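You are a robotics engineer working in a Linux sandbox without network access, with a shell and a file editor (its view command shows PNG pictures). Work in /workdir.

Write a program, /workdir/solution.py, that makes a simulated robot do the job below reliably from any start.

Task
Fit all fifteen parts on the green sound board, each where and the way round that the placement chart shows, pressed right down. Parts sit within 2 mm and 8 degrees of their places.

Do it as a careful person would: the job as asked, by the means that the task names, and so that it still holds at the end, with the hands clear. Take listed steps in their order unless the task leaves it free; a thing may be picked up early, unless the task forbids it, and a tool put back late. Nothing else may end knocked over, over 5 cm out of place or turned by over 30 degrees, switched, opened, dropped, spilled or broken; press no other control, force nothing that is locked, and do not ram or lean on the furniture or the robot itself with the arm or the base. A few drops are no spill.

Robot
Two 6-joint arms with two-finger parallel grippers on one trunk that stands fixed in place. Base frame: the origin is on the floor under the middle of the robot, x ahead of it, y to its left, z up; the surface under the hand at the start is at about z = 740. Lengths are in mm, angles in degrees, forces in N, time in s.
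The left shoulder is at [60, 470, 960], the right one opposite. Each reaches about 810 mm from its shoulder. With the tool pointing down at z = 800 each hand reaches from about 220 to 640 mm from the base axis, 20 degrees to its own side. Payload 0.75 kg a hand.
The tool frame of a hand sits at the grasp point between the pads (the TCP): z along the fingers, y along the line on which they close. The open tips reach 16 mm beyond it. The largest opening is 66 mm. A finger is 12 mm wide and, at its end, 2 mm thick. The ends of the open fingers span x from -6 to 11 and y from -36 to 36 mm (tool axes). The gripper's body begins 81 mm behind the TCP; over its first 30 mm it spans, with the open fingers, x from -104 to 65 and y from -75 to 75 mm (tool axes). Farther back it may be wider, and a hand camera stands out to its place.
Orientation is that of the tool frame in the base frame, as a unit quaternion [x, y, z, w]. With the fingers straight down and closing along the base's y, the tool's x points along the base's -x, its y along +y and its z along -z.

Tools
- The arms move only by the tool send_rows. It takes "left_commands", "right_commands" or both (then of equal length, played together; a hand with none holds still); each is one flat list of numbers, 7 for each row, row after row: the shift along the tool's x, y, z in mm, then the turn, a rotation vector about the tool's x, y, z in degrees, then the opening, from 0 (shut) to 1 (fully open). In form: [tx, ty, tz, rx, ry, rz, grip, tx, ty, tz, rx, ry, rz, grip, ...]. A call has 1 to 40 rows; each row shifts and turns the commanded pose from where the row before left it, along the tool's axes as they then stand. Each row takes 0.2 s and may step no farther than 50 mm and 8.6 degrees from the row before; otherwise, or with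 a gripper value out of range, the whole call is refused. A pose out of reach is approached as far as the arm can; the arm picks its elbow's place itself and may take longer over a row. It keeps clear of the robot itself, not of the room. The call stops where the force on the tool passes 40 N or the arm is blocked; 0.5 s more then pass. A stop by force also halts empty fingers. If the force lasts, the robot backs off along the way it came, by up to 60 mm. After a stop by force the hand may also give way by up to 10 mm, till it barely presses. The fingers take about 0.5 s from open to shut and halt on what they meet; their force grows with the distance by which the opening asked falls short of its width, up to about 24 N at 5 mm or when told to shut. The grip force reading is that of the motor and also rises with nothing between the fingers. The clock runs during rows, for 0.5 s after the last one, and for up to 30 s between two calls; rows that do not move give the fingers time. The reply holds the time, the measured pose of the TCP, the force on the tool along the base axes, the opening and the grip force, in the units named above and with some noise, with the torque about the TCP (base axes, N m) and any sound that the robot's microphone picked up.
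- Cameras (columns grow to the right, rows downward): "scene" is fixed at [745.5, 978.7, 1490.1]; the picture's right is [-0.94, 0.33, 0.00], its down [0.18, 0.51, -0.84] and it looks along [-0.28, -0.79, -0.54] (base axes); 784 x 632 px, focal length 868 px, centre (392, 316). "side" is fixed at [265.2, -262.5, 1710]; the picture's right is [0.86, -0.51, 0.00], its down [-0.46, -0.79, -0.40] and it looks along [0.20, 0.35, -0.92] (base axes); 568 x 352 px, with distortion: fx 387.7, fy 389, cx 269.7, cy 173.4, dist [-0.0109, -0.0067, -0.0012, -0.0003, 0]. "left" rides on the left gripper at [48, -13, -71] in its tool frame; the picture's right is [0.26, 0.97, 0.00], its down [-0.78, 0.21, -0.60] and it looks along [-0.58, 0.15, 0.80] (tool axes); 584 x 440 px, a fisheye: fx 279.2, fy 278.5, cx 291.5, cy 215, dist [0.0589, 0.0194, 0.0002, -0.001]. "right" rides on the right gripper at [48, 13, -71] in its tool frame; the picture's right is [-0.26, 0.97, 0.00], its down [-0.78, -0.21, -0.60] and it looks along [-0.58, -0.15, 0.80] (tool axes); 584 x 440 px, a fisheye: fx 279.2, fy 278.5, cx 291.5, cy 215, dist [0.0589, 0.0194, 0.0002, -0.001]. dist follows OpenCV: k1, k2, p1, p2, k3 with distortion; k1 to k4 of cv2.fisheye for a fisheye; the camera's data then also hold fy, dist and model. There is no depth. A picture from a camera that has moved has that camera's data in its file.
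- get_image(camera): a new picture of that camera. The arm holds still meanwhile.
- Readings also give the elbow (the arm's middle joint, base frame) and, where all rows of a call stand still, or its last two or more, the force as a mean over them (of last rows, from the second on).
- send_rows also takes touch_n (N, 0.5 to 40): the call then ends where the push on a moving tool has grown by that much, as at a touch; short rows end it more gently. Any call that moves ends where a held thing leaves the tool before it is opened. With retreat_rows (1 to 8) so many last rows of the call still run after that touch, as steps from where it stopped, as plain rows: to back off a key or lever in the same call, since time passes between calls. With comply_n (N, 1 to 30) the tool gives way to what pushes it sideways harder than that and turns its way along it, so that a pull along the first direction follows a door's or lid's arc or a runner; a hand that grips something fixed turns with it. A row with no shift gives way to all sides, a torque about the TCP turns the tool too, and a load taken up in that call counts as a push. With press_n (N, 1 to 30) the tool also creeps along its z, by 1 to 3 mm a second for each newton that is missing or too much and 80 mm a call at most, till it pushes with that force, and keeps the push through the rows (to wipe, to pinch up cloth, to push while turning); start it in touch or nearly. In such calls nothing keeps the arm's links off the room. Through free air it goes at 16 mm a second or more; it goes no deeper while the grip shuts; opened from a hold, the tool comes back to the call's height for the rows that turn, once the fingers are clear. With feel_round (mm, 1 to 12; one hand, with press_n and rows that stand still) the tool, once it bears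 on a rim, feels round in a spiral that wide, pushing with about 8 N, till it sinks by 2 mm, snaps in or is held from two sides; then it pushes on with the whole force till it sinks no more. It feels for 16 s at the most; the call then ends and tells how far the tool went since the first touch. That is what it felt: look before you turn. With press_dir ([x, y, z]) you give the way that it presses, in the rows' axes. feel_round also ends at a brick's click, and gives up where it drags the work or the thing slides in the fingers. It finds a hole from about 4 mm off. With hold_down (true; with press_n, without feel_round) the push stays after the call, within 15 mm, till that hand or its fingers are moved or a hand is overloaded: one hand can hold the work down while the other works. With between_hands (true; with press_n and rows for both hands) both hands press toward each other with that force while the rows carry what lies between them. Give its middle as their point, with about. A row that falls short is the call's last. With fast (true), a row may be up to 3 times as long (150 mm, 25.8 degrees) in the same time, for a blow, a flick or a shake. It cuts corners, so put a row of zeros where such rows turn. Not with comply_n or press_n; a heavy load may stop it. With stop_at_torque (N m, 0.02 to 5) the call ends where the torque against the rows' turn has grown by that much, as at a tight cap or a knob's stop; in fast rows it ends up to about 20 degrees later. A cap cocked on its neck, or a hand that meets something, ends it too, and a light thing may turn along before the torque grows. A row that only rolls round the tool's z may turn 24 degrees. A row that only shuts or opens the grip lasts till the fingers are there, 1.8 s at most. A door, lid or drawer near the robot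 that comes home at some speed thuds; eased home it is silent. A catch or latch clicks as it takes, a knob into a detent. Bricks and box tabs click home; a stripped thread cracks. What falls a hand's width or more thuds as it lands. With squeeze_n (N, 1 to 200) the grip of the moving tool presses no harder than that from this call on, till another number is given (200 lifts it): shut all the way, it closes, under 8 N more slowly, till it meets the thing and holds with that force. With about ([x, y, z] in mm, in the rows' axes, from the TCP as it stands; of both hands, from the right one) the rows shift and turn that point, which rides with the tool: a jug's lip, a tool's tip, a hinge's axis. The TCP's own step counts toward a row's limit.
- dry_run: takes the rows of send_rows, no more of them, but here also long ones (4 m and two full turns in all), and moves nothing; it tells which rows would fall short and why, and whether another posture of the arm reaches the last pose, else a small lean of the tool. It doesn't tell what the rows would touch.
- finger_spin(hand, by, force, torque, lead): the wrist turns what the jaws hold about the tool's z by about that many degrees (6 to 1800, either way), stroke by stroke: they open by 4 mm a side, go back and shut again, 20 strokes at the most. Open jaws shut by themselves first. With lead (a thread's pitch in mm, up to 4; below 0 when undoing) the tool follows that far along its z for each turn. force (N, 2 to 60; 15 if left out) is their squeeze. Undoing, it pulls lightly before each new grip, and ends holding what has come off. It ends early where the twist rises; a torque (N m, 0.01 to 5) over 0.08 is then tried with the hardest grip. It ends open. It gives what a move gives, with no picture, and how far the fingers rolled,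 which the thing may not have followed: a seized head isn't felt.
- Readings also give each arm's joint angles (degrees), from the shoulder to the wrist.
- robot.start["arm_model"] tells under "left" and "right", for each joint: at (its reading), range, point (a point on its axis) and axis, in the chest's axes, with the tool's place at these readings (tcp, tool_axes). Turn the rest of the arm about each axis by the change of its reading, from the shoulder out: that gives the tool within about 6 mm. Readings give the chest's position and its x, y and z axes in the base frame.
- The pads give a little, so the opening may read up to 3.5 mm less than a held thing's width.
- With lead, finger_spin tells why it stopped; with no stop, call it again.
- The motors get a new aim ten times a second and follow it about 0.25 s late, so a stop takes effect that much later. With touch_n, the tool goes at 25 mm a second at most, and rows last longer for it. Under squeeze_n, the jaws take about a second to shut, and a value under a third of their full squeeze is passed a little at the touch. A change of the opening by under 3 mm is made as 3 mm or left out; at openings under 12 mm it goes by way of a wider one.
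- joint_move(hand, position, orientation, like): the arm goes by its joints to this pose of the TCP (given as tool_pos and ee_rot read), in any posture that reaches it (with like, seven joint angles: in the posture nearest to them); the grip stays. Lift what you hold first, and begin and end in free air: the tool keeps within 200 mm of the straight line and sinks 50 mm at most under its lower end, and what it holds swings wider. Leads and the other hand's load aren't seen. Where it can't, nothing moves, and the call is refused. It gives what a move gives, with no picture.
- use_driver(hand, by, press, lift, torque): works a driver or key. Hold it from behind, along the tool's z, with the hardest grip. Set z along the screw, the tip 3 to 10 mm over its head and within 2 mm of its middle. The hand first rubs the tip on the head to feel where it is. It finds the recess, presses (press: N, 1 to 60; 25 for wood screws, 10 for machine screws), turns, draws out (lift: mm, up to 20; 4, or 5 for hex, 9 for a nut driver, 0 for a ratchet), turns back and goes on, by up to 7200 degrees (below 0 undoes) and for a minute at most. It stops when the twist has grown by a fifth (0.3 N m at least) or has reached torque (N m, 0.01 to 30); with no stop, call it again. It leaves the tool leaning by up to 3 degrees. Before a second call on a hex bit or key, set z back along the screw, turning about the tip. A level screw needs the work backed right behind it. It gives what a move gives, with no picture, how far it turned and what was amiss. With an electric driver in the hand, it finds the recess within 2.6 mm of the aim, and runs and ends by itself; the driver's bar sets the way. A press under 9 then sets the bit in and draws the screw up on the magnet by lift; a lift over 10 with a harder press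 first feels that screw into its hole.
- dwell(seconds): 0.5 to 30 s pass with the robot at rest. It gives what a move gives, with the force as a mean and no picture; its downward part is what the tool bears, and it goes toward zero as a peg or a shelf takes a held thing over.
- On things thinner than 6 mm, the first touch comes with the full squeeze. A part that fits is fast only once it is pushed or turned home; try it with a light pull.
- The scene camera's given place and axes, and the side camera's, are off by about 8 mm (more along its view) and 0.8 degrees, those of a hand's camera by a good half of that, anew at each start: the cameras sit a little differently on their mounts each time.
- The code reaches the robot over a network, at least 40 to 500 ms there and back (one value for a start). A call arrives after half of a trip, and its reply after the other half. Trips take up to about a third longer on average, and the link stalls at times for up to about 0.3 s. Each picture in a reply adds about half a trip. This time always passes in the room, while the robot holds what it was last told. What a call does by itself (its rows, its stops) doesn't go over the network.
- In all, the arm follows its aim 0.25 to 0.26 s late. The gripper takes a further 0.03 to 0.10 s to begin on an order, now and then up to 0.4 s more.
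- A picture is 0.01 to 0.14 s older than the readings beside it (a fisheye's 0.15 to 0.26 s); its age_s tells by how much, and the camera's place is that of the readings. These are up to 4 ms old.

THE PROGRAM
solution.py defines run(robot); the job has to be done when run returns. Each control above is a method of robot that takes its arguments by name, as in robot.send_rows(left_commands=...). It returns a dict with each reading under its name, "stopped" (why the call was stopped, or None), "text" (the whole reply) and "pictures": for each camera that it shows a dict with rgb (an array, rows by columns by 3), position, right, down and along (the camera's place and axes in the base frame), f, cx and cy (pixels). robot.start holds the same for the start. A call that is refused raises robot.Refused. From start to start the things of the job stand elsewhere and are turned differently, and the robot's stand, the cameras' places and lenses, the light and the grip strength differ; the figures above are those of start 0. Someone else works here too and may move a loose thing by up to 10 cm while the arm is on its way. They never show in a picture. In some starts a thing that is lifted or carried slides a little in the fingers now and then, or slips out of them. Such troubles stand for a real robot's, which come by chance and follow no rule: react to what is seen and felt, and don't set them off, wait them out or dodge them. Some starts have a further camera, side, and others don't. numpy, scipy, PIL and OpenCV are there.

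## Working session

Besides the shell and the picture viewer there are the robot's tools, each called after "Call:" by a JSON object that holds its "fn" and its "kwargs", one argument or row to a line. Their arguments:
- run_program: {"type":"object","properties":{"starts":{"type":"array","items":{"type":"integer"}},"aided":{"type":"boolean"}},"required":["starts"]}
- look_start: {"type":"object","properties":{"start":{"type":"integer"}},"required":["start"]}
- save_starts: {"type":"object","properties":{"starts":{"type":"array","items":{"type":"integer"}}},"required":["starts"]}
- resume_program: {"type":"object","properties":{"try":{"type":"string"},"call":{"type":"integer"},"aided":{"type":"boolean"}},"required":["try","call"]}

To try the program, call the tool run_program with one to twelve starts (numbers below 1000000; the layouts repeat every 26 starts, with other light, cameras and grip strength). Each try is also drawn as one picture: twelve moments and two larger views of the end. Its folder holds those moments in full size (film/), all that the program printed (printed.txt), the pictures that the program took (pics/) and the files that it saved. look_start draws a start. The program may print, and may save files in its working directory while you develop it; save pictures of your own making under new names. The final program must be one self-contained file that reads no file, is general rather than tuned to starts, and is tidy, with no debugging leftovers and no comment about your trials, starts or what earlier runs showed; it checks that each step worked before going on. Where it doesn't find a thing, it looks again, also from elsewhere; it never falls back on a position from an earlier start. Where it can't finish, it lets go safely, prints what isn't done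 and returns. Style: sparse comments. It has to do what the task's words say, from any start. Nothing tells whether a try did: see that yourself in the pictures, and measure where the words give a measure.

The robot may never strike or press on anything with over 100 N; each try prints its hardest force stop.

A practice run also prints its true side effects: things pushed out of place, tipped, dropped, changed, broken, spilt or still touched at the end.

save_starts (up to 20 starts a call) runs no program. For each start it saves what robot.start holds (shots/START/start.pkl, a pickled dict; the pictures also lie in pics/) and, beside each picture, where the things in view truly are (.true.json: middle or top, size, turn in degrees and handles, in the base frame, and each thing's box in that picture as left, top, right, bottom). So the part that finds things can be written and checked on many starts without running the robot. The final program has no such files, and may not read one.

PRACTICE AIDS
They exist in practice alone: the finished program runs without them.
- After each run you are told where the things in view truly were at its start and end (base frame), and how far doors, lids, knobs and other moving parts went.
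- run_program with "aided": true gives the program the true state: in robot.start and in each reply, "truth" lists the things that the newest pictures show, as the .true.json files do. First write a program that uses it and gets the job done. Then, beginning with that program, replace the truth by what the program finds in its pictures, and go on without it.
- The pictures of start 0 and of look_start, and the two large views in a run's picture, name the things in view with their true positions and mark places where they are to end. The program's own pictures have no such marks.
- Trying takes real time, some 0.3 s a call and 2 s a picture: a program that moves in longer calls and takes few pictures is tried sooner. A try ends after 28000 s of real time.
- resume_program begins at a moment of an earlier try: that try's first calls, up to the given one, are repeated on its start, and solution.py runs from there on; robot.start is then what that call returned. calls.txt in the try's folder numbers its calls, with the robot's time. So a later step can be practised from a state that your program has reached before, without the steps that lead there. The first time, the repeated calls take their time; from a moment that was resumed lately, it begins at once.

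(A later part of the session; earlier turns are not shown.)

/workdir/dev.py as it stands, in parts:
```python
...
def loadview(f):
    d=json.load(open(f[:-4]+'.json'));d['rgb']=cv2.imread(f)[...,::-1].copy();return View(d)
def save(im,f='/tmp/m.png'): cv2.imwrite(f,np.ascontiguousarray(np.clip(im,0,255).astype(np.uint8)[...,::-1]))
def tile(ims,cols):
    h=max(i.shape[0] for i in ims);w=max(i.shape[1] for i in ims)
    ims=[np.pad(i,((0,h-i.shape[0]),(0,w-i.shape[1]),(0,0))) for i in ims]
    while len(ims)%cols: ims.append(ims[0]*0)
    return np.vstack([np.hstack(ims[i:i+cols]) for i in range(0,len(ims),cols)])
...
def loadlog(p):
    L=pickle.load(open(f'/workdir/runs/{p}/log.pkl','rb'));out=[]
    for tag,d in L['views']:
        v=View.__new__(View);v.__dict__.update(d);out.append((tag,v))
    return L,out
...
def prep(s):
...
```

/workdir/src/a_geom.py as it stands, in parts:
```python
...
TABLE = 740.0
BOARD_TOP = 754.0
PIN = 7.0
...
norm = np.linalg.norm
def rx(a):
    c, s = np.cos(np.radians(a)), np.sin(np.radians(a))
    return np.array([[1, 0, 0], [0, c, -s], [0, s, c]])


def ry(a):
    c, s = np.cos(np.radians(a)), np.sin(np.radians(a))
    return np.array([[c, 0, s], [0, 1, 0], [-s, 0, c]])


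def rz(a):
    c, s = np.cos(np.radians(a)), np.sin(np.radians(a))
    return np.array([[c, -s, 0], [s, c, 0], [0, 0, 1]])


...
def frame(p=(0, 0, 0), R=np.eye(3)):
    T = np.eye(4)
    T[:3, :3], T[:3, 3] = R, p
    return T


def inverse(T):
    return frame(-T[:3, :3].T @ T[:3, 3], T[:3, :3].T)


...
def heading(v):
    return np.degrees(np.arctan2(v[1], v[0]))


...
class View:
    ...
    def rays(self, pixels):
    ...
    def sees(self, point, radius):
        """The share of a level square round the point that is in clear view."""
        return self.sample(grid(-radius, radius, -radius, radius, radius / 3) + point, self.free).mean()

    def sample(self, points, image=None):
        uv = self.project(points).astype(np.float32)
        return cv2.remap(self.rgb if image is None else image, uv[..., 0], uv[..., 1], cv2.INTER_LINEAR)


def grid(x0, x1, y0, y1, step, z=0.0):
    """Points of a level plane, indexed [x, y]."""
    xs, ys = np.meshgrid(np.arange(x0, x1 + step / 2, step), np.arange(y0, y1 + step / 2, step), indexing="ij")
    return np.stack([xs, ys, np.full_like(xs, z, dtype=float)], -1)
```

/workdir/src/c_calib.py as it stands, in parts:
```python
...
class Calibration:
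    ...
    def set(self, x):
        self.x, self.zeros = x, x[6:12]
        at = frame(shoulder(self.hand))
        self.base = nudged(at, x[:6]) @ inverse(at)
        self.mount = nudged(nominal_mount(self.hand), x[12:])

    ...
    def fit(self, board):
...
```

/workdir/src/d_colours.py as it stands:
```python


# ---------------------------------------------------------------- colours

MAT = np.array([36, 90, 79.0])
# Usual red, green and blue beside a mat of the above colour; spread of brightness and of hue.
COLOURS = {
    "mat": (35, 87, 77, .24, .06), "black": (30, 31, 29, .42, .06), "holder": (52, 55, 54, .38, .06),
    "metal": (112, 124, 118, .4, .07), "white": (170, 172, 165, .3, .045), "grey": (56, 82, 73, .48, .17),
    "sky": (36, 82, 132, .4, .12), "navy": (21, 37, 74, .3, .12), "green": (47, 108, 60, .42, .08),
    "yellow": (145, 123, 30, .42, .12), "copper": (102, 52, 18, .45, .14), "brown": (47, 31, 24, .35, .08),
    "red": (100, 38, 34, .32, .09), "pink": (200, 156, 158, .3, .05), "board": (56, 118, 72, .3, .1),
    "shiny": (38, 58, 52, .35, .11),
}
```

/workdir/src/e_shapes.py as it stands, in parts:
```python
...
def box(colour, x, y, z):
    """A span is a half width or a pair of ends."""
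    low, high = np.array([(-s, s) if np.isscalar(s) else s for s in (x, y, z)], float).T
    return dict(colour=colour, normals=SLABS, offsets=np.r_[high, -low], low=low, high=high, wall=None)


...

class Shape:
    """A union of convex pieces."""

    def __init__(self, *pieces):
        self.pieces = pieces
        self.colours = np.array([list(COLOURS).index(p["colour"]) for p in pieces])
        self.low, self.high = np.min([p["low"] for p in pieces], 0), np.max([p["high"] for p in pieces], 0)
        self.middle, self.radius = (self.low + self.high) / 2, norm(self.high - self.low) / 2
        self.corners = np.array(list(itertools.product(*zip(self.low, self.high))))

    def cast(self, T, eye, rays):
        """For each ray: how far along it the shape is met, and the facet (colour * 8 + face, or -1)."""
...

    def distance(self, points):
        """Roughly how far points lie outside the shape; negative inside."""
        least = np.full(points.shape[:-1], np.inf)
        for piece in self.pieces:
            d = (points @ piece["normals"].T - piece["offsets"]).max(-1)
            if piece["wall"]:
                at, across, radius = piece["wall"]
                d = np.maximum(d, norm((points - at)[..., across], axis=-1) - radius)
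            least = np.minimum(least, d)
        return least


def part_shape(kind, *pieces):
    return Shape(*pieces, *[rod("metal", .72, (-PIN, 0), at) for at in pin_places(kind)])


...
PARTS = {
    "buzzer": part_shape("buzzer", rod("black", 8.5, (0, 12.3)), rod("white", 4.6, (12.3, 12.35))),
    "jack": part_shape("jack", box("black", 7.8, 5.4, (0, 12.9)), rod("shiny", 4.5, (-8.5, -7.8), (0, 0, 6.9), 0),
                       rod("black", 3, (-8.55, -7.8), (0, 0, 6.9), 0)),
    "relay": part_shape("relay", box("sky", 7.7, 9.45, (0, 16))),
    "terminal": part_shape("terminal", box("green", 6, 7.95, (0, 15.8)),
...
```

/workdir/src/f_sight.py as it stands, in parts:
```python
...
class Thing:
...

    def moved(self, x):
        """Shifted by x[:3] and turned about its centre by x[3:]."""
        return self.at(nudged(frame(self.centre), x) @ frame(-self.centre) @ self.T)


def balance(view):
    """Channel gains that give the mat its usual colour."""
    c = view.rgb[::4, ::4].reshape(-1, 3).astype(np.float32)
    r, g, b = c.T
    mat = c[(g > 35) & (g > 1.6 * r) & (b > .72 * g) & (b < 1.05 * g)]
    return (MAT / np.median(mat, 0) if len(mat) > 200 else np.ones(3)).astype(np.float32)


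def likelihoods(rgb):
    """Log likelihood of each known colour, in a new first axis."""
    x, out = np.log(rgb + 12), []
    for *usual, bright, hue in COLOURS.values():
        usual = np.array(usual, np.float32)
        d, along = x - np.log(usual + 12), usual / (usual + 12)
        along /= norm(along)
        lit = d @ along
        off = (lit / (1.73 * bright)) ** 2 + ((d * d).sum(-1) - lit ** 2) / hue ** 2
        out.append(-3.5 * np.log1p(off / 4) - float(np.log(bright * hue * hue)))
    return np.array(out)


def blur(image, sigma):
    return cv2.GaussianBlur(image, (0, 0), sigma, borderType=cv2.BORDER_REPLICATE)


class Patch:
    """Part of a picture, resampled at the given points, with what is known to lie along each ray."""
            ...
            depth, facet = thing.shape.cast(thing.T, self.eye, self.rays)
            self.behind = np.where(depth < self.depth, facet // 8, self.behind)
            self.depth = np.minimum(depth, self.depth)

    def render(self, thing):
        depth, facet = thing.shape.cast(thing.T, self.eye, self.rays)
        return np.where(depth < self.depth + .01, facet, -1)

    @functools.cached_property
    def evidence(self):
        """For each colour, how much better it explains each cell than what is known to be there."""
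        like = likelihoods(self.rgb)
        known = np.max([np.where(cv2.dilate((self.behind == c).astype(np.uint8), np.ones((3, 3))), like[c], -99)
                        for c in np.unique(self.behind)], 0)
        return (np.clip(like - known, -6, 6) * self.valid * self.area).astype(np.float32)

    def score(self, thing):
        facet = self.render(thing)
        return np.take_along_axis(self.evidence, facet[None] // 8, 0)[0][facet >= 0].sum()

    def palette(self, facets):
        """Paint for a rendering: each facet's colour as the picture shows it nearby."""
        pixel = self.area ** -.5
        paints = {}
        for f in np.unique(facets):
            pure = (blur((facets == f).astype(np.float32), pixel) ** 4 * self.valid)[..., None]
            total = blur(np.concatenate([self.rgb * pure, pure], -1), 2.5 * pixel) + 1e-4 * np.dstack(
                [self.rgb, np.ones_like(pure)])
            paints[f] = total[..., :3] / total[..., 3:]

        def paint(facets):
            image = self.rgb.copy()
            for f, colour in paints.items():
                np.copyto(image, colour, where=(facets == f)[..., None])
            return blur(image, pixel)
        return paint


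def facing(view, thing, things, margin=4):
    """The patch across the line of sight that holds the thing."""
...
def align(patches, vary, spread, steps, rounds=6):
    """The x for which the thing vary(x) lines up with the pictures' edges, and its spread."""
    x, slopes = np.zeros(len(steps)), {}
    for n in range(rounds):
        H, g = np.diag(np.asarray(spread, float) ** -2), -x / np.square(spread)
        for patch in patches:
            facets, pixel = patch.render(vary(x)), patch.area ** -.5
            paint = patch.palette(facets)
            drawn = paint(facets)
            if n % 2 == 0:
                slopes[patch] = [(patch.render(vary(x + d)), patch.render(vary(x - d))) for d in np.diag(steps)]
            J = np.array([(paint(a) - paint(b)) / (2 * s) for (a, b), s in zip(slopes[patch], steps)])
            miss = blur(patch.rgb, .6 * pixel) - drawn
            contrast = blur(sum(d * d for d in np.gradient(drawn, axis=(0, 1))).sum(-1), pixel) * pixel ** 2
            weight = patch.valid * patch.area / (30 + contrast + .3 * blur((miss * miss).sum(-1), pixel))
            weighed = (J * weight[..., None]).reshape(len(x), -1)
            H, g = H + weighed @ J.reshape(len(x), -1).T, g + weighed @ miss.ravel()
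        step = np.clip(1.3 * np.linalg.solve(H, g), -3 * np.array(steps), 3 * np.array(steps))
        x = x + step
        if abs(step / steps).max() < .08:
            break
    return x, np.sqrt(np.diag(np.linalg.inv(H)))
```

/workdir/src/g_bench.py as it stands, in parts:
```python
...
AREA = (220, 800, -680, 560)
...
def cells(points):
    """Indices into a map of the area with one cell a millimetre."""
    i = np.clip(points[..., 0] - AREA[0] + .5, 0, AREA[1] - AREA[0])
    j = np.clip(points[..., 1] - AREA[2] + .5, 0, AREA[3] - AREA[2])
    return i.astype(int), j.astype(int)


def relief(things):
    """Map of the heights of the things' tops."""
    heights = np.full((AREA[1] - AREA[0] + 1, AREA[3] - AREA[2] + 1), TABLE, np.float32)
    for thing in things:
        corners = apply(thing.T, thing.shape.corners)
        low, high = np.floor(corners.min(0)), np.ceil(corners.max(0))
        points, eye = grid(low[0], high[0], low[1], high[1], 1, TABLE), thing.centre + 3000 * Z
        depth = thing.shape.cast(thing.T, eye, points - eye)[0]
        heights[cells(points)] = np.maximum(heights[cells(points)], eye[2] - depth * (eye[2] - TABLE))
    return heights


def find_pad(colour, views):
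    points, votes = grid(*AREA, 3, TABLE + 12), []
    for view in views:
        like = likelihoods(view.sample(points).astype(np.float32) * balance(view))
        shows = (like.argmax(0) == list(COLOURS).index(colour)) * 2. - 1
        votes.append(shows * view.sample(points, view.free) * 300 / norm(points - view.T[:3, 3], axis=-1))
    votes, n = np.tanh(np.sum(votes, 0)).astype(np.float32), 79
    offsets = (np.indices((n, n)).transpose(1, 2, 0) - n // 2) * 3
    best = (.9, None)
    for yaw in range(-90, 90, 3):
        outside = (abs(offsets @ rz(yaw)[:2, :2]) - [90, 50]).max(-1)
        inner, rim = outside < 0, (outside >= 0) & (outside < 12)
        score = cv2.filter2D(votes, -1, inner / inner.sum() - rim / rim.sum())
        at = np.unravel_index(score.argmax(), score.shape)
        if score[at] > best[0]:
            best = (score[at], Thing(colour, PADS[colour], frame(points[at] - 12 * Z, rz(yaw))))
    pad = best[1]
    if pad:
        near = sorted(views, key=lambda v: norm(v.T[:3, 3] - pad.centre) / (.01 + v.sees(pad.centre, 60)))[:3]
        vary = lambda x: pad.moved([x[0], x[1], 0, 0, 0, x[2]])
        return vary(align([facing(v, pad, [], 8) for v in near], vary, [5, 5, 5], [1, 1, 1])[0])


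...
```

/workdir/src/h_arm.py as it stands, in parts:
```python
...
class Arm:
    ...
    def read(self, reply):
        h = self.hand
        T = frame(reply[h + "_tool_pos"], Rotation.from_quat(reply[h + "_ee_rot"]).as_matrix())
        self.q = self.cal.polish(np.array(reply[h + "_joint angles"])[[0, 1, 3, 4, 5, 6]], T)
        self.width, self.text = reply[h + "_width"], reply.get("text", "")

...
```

View /tmp/m.png

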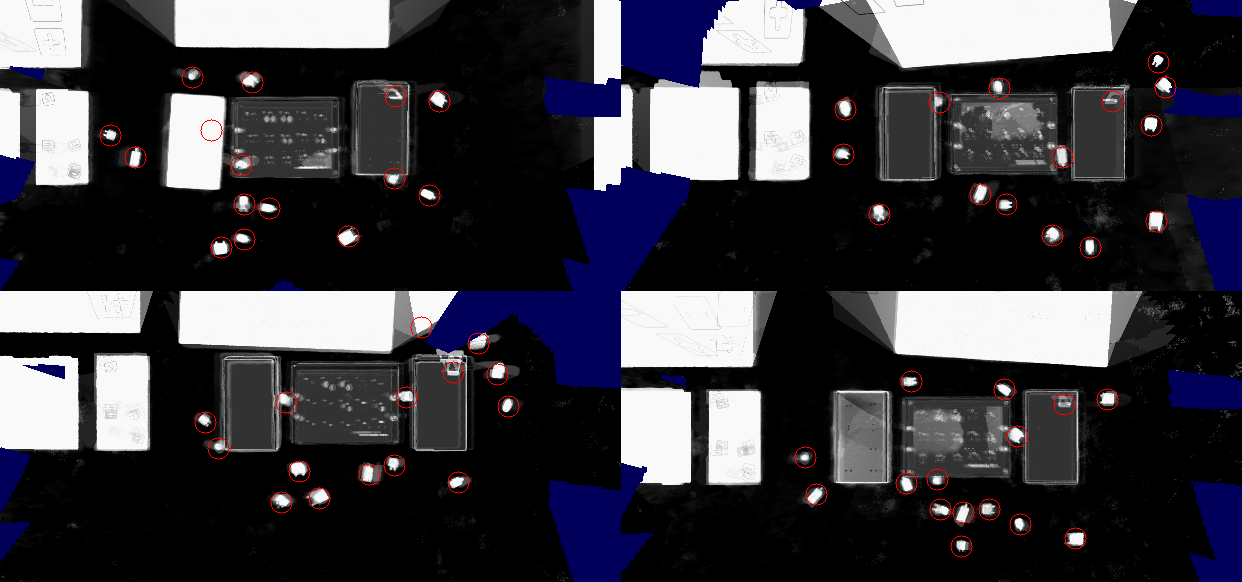

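```bash
cd /workdir && cat > t_pad.py <<'EOF'
exec(open('/workdir/dev.py').read())
for s in (13,22,9,4):
    L,V=prep(s);vs=[v for tag,v in V if tag!='fixed'];b=L['board'][:3,3]
    for c,dy in (('pink',190),('white',-190)):
        p=np.array([b[0],b[1]+dy,752]);near=[v for v in vs if v.sees(p,70)>.85][:8]
        print(s,c,[np.median((v.sample(grid(-30,30,-20,20,2)+p)*balance(v)).reshape(-1,3),0).round().astype(int).tolist() for v in near[:4]],[np.median((v.sample(grid(-30,30,-20,20,2)+p)).reshape(-1,3),0).round().astype(int).tolist() for v in near[:1]])
        if s==13 and c=='pink':continue
        pad=find_pad(c,[v for tag,v in V if tag=='survey'])
        vary=lambda x: Thing(c,Shape(box(c,90+x[3],50+x[4],(0,12+x[5]))),pad.T).moved([x[0],x[1],0,0,0,x[2]])
        x=align([facing(v,pad,[],10) for v in near],vary,[5]*6,[1]*6,10)[0];print('  ',x,vary(x).centre-b)
EOF
python t_pad.py
```

```text
13 pink [[200, 175, 180], [189, 165, 167], [187, 165, 166], [187, 169, 171]] [[239, 187, 182]]
13 white [[184, 196, 193], [153, 178, 183], [204, 205, 202], [195, 193, 199]] [[255, 255, 244]]
   [ 0.69 -1.35  0.03  0.14  0.84 -0.84] [  18.44 -194.32   -8.42]
22 pink [[231, 170, 173], [249, 197, 198], [240, 176, 179], [243, 181, 184]] [[225, 161, 166]]
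   [-0.34  0.13 -0.23  0.15  0.01  0.14] [ -0.14 189.71  -7.93]
22 white [[225, 213, 199], [199, 215, 201], [206, 220, 205], [224, 225, 210]] [[194, 199, 194]]
   [ 1.02 -2.37  0.29  0.42  0.62 -0.65] [   1.08 -191.8    -8.33]
9 pink [[203, 168, 170], [206, 183, 188], [231, 177, 181], [218, 177, 180]] [[254, 192, 181]]
   [-0.87  1.91 -0.06  1.62  1.02 -1.61] [  0.75 192.43  -8.81]
9 white [[56, 98, 85], [200, 222, 214], [199, 222, 216], [213, 225, 217]] [[62, 103, 87]]
   [-0.24 -0.32  0.33 -0.24 -0.06 -0.29] [   0.19 -189.89   -8.15]
4 pink [[189, 168, 167], [180, 173, 178], [220, 192, 192], [207, 184, 187]] [[220, 192, 197]]
   [-0.2   0.03 -0.08 -0.05  0.14 -0.05] [ -0.18 189.65  -8.02]
4 white [[172, 193, 185], [176, 196, 188], [178, 202, 193], [194, 202, 195]] [[243, 244, 246]]
   [ 0.6  -0.38 -0.02  0.11  0.27 -0.35] [   0.16 -190.25   -8.17]
```

```bash
cd /workdir && cat > t_at.py <<'EOF'
exec(open('/workdir/dev.py').read())
L,V=prep(4);b=L['board'][:3,3]
pts=grid(-82,82,-110,110,.3)+b;S=[]
for tag,v in V:
    if tag!='cal':continue
    im=v.sample(pts).astype(np.float32)*balance(v);im[v.sample(pts,v.free)==0]=np.nan;S.append(im)
A=np.nan_to_num(np.nanmedian(S,0))[::-1,::-1]*1.3
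v=[v for tag,v in loadlog('020_start13')[1] if tag=='survey'][5]
w=loadview('start0/pics/000_scene.png')
import glob
best=[v for tag,v in loadlog('020_start4')[1] if tag=='survey']
c=cv2.resize(best[5].rgb[:200,120:560],None,fx=1.5,fy=1.5)
save(tile([A,c.astype(np.float32)],2))
EOF
python t_at.py 2>/dev/null; ls /tmp/*.png pics | head -30
```

```text
/tmp/d_buz.png
/tmp/d_jac.png
/tmp/m.png
/tmp/m2.png
/tmp/p0.png
/tmp/p1.png

pics:
chart1.png
m.png
sheet_scene_0.png
sheet_scene_18.png
sheet_scene_9.png
```

View /tmp/m.png

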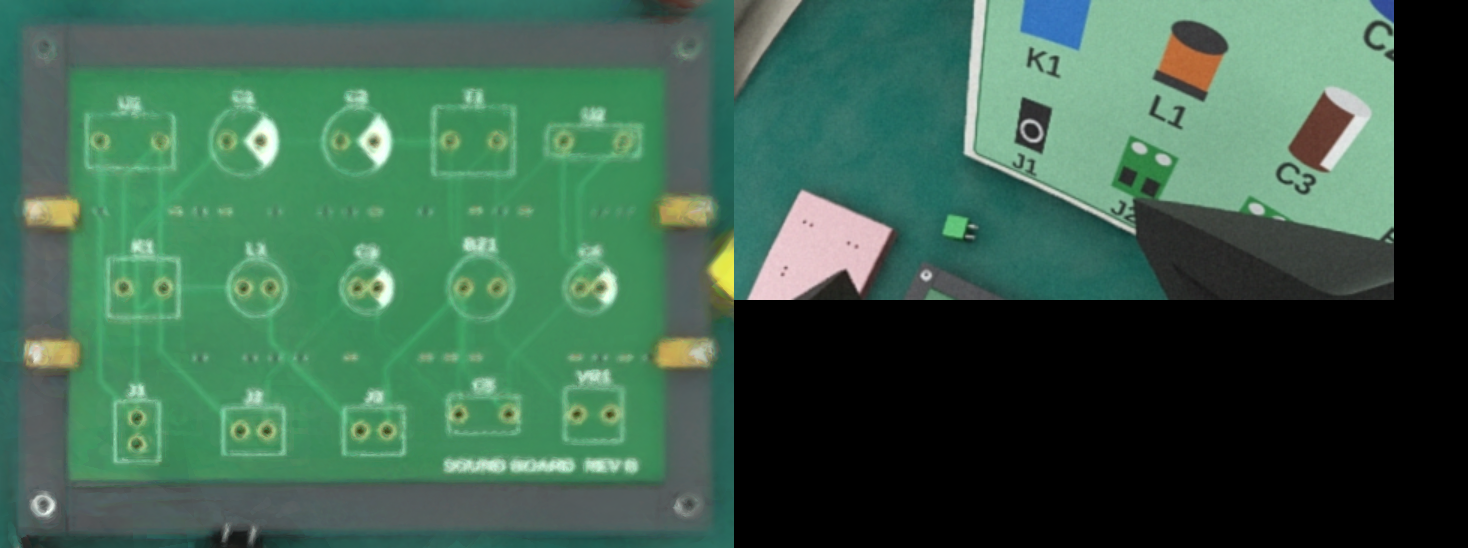

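```bash
cd /workdir && python -c "
import cv2
im=cv2.imread('pics/chart1.png');print(im.shape);s=760/im.shape[1];cv2.imwrite('/tmp/m.png',cv2.resize(im,None,fx=s,fy=s,interpolation=cv2.INTER_AREA))"
```

```text
(1260, 960, 3)
```

View /tmp/m.png

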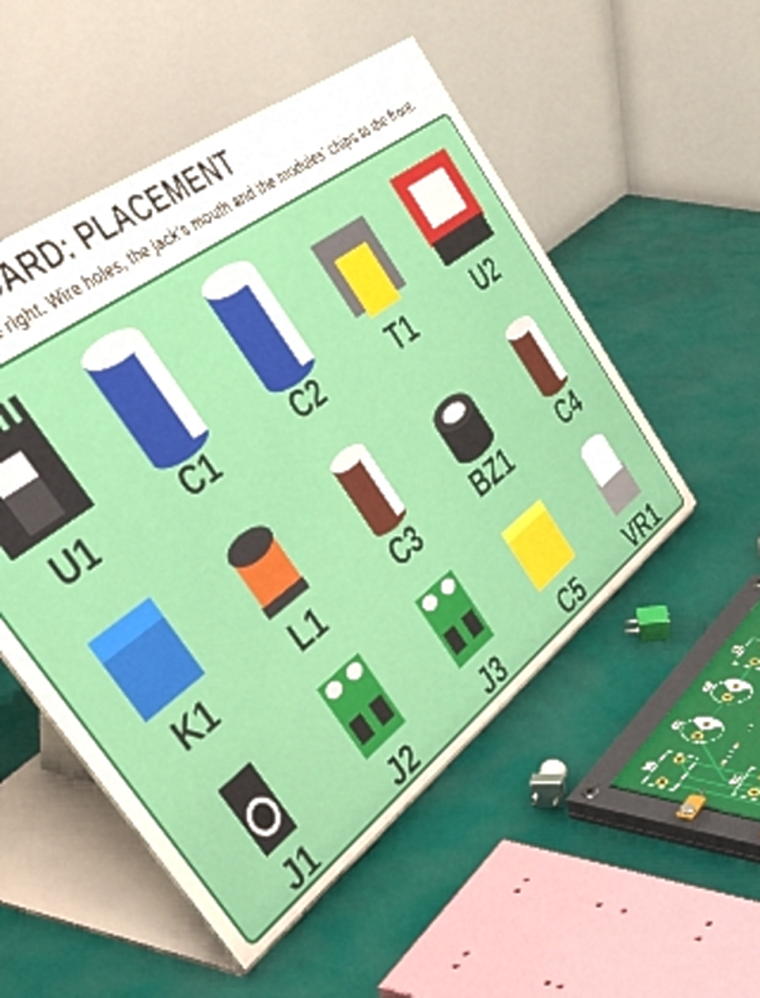

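```bash
cd /workdir && python - <<'EOF'
s=open('src/f_sight.py').read()
a=s.index('def likelihoods');b=s.index('def blur')
s=s[:a]+'''def likelihood(logs, usual, bright, hue):
    """Log likelihood of a colour, given log(rgb + 12)."""
    usual = np.array(usual, np.float32)
    d, along = logs - np.log(usual + 12), usual / (usual + 12)
    lit = d @ (along / (norm(along) + 1e-6))
    off = (lit / (1.73 * bright)) ** 2 + (np.einsum("...i,...i", d, d) - lit ** 2) / hue ** 2
    return -3.5 * np.log1p(off / 4) - float(np.log(bright * hue * hue))


'''+s[b:]
a=s.index('    @functools.cached_property\n    def evidence');b=s.index('    def score')
s=s[:a]+'''    @functools.cached_property
    def known(self):
        """How well what is known to be there explains each cell."""
        logs, best = np.log(self.rgb + 12), np.full(self.depth.shape, -99, np.float32)
        for index in np.unique(self.behind):
            name, own = list(COLOURS)[index], self.behind == index
            looks = [COLOURS[c] for c in (name, *MARKINGS.get(name, ()))]
            if name in MARKINGS and (own & self.valid).sum() > 400:
                looks.append((np.median(self.rgb[own & self.valid], 0), .2, .055))
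            near = cv2.dilate(own.astype(np.uint8), np.ones((3, 3))) > 0
            best[near] = np.max([best[near]] + [likelihood(logs[near], *look) for look in looks], 0)
        return best

    @functools.cached_property
    def evidence(self):
        """For each colour, how much better it explains each cell than what is known to be there."""
        logs = np.log(self.rgb + 12)
        gain = np.array([likelihood(logs, *look) for look in COLOURS.values()]) - self.known
        gain -= np.maximum(gain.max(0) - 6, 0)
        return (np.maximum(gain, -5) * self.valid * self.area).astype(np.float32)

'''+s[b:]
s=s.replace('''        for thing in things:
            depth, facet = thing.shape.cast(thing.T, self.eye, self.rays)
''','''        sight = self.rays[i, j] / norm(self.rays[i, j])
        cone = np.arccos(np.clip((self.rays[::4, ::4] @ sight / norm(self.rays[::4, ::4], axis=-1)).min(), -1, 1))
        for thing in things:
            to = thing.centre - self.eye
            if np.arccos(to @ sight / norm(to) * .9999) > cone + .05 + 1.6 * thing.shape.radius / norm(to):
                continue
            depth, facet = thing.shape.cast(thing.T, self.eye, self.rays)
''')
s=s.replace('''    def moved(self, x):''','''    def turned(self, R):
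        """Turned in its own axes about the middle of its body."""
        middle = frame([0, 0, self.shape.high[2] / 2])
        return self.at(self.T @ middle @ frame(R=R) @ inverse(middle))

    def moved(self, x):''')
open('src/f_sight.py','w').write(s)
s=open('src/d_colours.py').read()
import re
s=re.sub(r'\((\d+), (\d+), (\d+), (\.\d+), (\.\d+)\)',r'((\1, \2, \3), \4, \5)',s)
a=s.index('COLOURS = {')
s=s[:a]+'''COLOURS = {
    "mat": ((35, 87, 77), .24, .06), "black": ((30, 31, 29), .42, .06), "holder": ((52, 55, 54), .38, .06),
    "metal": ((112, 124, 118), .4, .07), "white": ((170, 172, 165), .3, .045), "grey": ((56, 82, 73), .48, .17),
    "sky": ((36, 82, 132), .4, .12), "navy": ((21, 37, 74), .3, .12), "green": ((47, 108, 60), .42, .08),
    "yellow": ((145, 123, 30), .42, .12), "copper": ((102, 52, 18), .45, .14), "brown": ((47, 31, 24), .35, .08),
    "red": ((100, 38, 34), .32, .09), "pad": ((200, 165, 168), .3, .06), "board": ((56, 118, 72), .3, .1),
    "shiny": ((38, 58, 52), .35, .11),
}
MARKINGS = {"mat": (), "holder": (), "pad": ("white",), "board": ("metal", "white")}
'''
open('src/d_colours.py','w').write(s)
s=open('src/e_shapes.py').read()
a=s.index('PADS = ')
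s=s[:a]+'''ROUND = {"small cap", "large cap", "choke", "buzzer"}
EITHER_WAY = {"relay", "film cap", "transformer", "volume", "choke", "buzzer"}
PAD = Shape(box("pad", 90, 50, (0, 12)))
HOLDER = Shape(box("holder", 76, 104, (-14, -.1)), box("board", 62, 90, (-1, 0)),
               *[box("yellow", (x - 4, x + 4), y, (0, 3)) for x in (-24, 18) for y in ((-103, -87), (87, 103))])
'''
s=s.replace('''        self.corners = np.array(list(itertools.product(*zip(self.low, self.high))))
''','''        self.corners = np.array(list(itertools.product(*zip(self.low, self.high))))
        self.hull = np.vstack([outline(piece) for piece in pieces])
''')
s=s.replace('''class Shape:''','''def outline(piece):
    corners = np.array(list(itertools.product(*zip(piece["low"], piece["high"]))))
    if not piece["wall"]:
        return corners
    at, across, radius = piece["wall"]
    rim = np.repeat(corners[[0, -1]], 24, 0)
    angles = np.radians(np.arange(48) * 15)
    rim[:, across] = at[across] + radius * np.c_[np.cos(angles), np.sin(angles)]
    return np.minimum(rim, piece["high"])


class Shape:''')
a=s.index('    def distance(self');b=s.index('def part_shape')
s=s[:a].rstrip()+'\n\n\n'+s[b:]
open('src/e_shapes.py','w').write(s)

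s=open('src/g_bench.py').read()
a=s.index('def find_pad')
s=s[:a]+'''def find_pads(views):
    points, votes = grid(*AREA, 3, TABLE + 12), 0
    for view in views:
        r, g, b = (view.sample(points) * balance(view)).transpose(2, 0, 1)
        pale = (np.minimum(g, b) > 115) & (r > .75 * g)
        votes = votes + (2. * pale - 1) * view.sample(points, view.free) * 300 / norm(points - view.T[:3, 3], axis=-1)
    offsets, scores = grid(-117, 117, -117, 117, 3), []
    for yaw in range(-90, 90, 3):
        outside = (abs(offsets @ rz(yaw))[..., :2] - PAD.high[:2]).max(-1)
        inner, rim = outside < 0, (outside >= 0) & (outside < 12)
        scores.append(cv2.filter2D(np.tanh(votes), -1, inner / inner.sum() - rim / rim.sum()))
    scores, pads = np.array(scores), []
    while len(pads) < 2 and scores.max() > 1.2:
        k, i, j = np.unravel_index(scores.argmax(), scores.shape)
        pad = Thing("pad", PAD, frame(points[i, j] - 12 * Z, rz(3 * k - 90)))
        scores[:, norm(points - points[i, j], axis=-1) < 95] = 0
        patches = [facing(v, pad, [], 8) for v in nearest(views, pad.centre, 60)[:4]]
        pads.append(slide(pad, patches, 1.2))
    return pads


def nearest(views, point, radius):
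    """The views that show the place, the best first."""
    rated = [(norm(v.T[:3, 3] - point) / (v.sees(point, radius) + .01) ** 2, v) for v in views]
    return [v for rate, v in sorted(rated, key=lambda r: r[0]) if rate < 900]


def slide(thing, patches, step=.4):
    """The thing shifted and turned on the level till it fits the pictures."""
    def vary(x):
        return thing.moved([x[0], x[1], 0, 0, 0, x[2]])
    return vary(align(patches, vary, [4, 4, 8], [step, step, 2], 8))


def strangeness(views, points, things):
    """Positive where the pictures agree that something unknown is at the points; and how well they see there."""
    total, weights = 0, 1e-6
    for view in views:
        patch = Patch(view, points, things)
        weight = patch.valid * (250 / norm(patch.rays, axis=-1)) ** 2
        total, weights = total + weight * np.clip(1.5 - patch.known, -6, 2.5), weights + weight
    return total / weights, weights


def lying(roll):
    """A part's axes on its side, with the face up that a hand leaning toward that azimuth is on."""
    return ry(90) @ rz(-roll)


def resting(kind, R, place):
    """The part with these axes, its body over the place and its lowest point at the place's height."""
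    shape = PARTS[kind]
    p = place - R[:, 2] * shape.high[2] / 2
    return Thing(kind, shape, frame([p[0], p[1], place[2] - (shape.hull @ R[2]).min()], R))


def rough_fits(kind, place, levels, patches):
    """The best fit of each of the part's ways to rest, by level patches with one cell a millimetre."""
    rolls = range(0, 180 if kind in EITHER_WAY else 360, 60 if kind in ROUND else 90)
    rests = [(lying(roll), 0) for roll in (rolls[:1] if kind in ROUND & EITHER_WAY else rolls)]
    rests += [(np.eye(3), 0), (np.eye(3), -PIN), (rx(180), 0)]
    fits = []
    for (R, sunk), level in itertools.product(rests, levels):
        if sunk and level < TABLE + 5:
            continue
        best = (-np.inf, None)
        for yaw in range(0, 360, 18):
            thing, total = resting(kind, rz(yaw) @ R, np.r_[place[:2], level + sunk]), 0
            for patch in patches:
                colours = thing.shape.cast(thing.T, patch.eye, patch.rays[10:-10, 10:-10])[1] // 8
                for c in set(thing.shape.colours):
                    total = total + cv2.matchTemplate(patch.evidence[c], (colours == c).astype(np.float32), cv2.TM_CCORR)
            i, j = np.unravel_index(total.argmax(), total.shape)
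            if total[i, j] > best[0]:
                best = (total[i, j], thing.moved([i - 10, j - 10, 0, 0, 0, 0]))
        fits.append(best)
    return fits


def guesses(place, views, things, kinds):
    """Parts that may lie at the place, the likeliest first."""
    levels = [level for level in (TABLE, TABLE + 12, BOARD_TOP)
              if (abs(relief([t for t in things if t.kind not in PARTS])[cells(grid(-6, 6, -6, 6, 3) + place)] - level) < 1).any()]
    points = grid(-34, 34, -34, 34, 1) + np.r_[place[:2], np.mean(levels or TABLE) + 8]
    patches = [Patch(view, points, things) for view in views]
    promise = {k: sum(np.maximum(p.evidence[PARTS[k].colours[:-2], 18:-18, 18:-18].max(0), 0).sum() for p in patches)
               for k in kinds}
    likely = [k for k in sorted(kinds, key=promise.get)[-4:] if promise[k] >= .75 * max(promise.values())]
    fits = [fit for k in likely for fit in rough_fits(k, place, levels or [TABLE], patches)]
    return sorted(fits, key=lambda fit: -fit[0])
'''
open('src/g_bench.py','w').write(s)
s=open('src/f_sight.py').read()
s=s.replace('"""The x for which the thing vary(x) lines up with the pictures\' edges, and its spread."""','"""The x for which the thing vary(x) lines up with the pictures\' edges."""').replace('    return x, np.sqrt(np.diag(np.linalg.inv(H)))','    return x')
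open('src/f_sight.py','w').write(s)
EOF
cat > t_surv.py <<'EOF'
exec(open('/workdir/dev.py').read())
ims=[]
for s in (13,22,9,4):
    t0=time.time();L,V=prep(s);vs=[v for tag,v in V if tag=='survey'];t1=time.time()
    pads=find_pads(vs);t2=time.time()
    things=[Thing('holder',HOLDER,L['board'])]+pads
    H=relief(things);pts=grid(*AREA,2);pts[...,2]=H[::2,::2]+6
    odd,w=strangeness(vs,pts,things);t3=time.time()
    print(s,[(p.centre-L['board'][:3,3],round(heading(p.T[:3,0]),1)) for p in pads],t1-t0,t2-t1,t3-t2)
    im=np.dstack([(odd>0)*155+(odd+6)*11]*3);im[w<.2]=(0,0,90);im=im.astype(np.uint8).copy()
    for k,p,t in L['parts']:
        cv2.circle(im,(int((p[1]-AREA[2])/2),int((p[0]-AREA[0])/2)),11,(255,0,0),1)
        if s in (13,22):
            t0=time.time();g=guesses(p+[3,-2,0],nearest(vs,p,20)[:2],things,list(PARTS));b=g[0][1]
            print('  ',k,t['tilt'],'|',b.kind,int(g[0][0]),b.centre-p,round(np.degrees(np.arccos(b.T[2,2]))),[(x[1].kind,int(x[0])) for x in g if x[1].kind!=b.kind][:1],round(time.time()-t0,1))
    ims.append(im[::-1,::-1])
save(tile(ims,2))
EOF
python t_surv.py
```

```text
13 [(array([ -8.48, 181.11,  -8.  ]), np.float64(-3.4)), (array([  17.82, -192.86,   -8.  ]), np.float64(-0.4))] 1.1080491542816162 3.192490339279175 2.233614921569824
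   buzzer 0 | buzzer 1536 [0.   0.   0.67] 0 [('jack', 1178)] 3.8
   jack 116 | jack 2405 [-1.28  5.44 -3.6 ] 90 [('choke', 1857)] 8.7
   relay 90 | relay 2199 [ 1.17  0.94 -0.3 ] 90 [] 0.5
   terminal 90 | terminal 2507 [0.08 0.33 0.02] 90 [] 1.4
   terminal 0 | terminal 594 [-0.02  0.    0.55] 0 [('small cap', -394)] 6.3
   film cap 90 | transformer 2945 [-2.  -1.5  4.4] 90 [] 0.7
   choke 90 | choke 1235 [0.92 0.67 0.5 ] 90 [('jack', 623)] 4.7
   volume 94 | volume 1852 [-0.5  0.  -0.5] 90 [('small cap', 411)] 5.6
   transformer 90 | transformer 4469 [ 1.94  0.17 -0.6 ] 90 [] 0.8
   small cap 90 | volume 1666 [-1.08 -1.33  1.45] 90 [('small cap', 930)] 5.5
   small cap 90 | volume 2349 [-0.08 -0.33  1.45] 90 [('small cap', 1747)] 5.4
   voice module 0 | voice module 927 [ 0.    2.   -0.05] 0 [('small cap', 245)] 3.6
   large cap 90 | large cap 3776 [-0.5  -1.99  0.02] 90 [('volume', 2485)] 4.4
   large cap 0 | large cap 720 [-0.02  1.    0.4 ] 0 [] 2.3
   amplifier 105 | jack 2115 [-3.61 -4.36 -1.6 ] 90 [('choke', 1440)] 4.0
22 [(array([   0.06, -189.46,   -8.  ]), np.float64(-0.2)), (array([ -0.05, 189.33,  -8.  ]), np.float64(0.1))] 0.9252746105194092 3.0428433418273926 1.6947696208953857
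   buzzer 0 | buzzer 1983 [0.   0.   0.67] 0 [('small cap', 465)] 5.6
   jack 90 | jack 1231 [-0.05  0.75  0.4 ] 90 [('choke', 1034)] 2.2
   relay 90 | relay 2414 [-0.83  0.06 -0.3 ] 90 [] 0.7
   terminal 90 | terminal 1923 [-0.08 -1.33  0.02] 90 [] 1.5
   terminal 90 | terminal 1526 [-1.   -0.5   0.02] 90 [('volume', 606)] 5.8
   film cap 90 | film cap 3619 [0.67 1.08 0.25] 90 [('transformer', 3193)] 1.3
   choke 90 | choke 1663 [ 0.67 -0.08  0.5 ] 90 [('jack', 421)] 4.6
   volume 94 | volume 1607 [ 0.67 -1.08  0.45] 90 [('small cap', 406)] 6.3
   transformer 90 | transformer 1884 [ 0.94  1.17 -0.6 ] 90 [('choke', 741)] 1.7
   small cap 90 | small cap 1110 [ 7.32 -0.91  0.52] 90 [('volume', 949)] 6.5
   small cap 90 | volume 1580 [-1.5  -1.    1.45] 90 [('small cap', 1381)] 6.1
   voice module 0 | voice module 312 [ 0.   -1.   -0.05] 0 [] 1.6
   large cap 90 | large cap 2700 [-1.5   2.99  0.02] 90 [('volume', 2198)] 4.5
   large cap 90 | large cap 2292 [0.67 2.07 0.02] 90 [('volume', 1458)] 4.4
   amplifier 105 | buzzer 2576 [5.   1.   2.68] 180 [('jack', 2437)] 4.3
9 [(array([  1.43, 190.56,  -8.  ]), np.float64(0.0)), (array([   0.44, -189.58,   -8.  ]), np.float64(-0.1))] 0.8702602386474609 2.571215867996216 1.3593895435333252
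4 [(array([  0.05, 189.57,  -8.  ]), np.float64(0.0)), (array([  -0.37, -189.85,   -8.  ]), np.float64(-0.0))] 0.9224224090576172 2.873095989227295 1.8309755325317383
```

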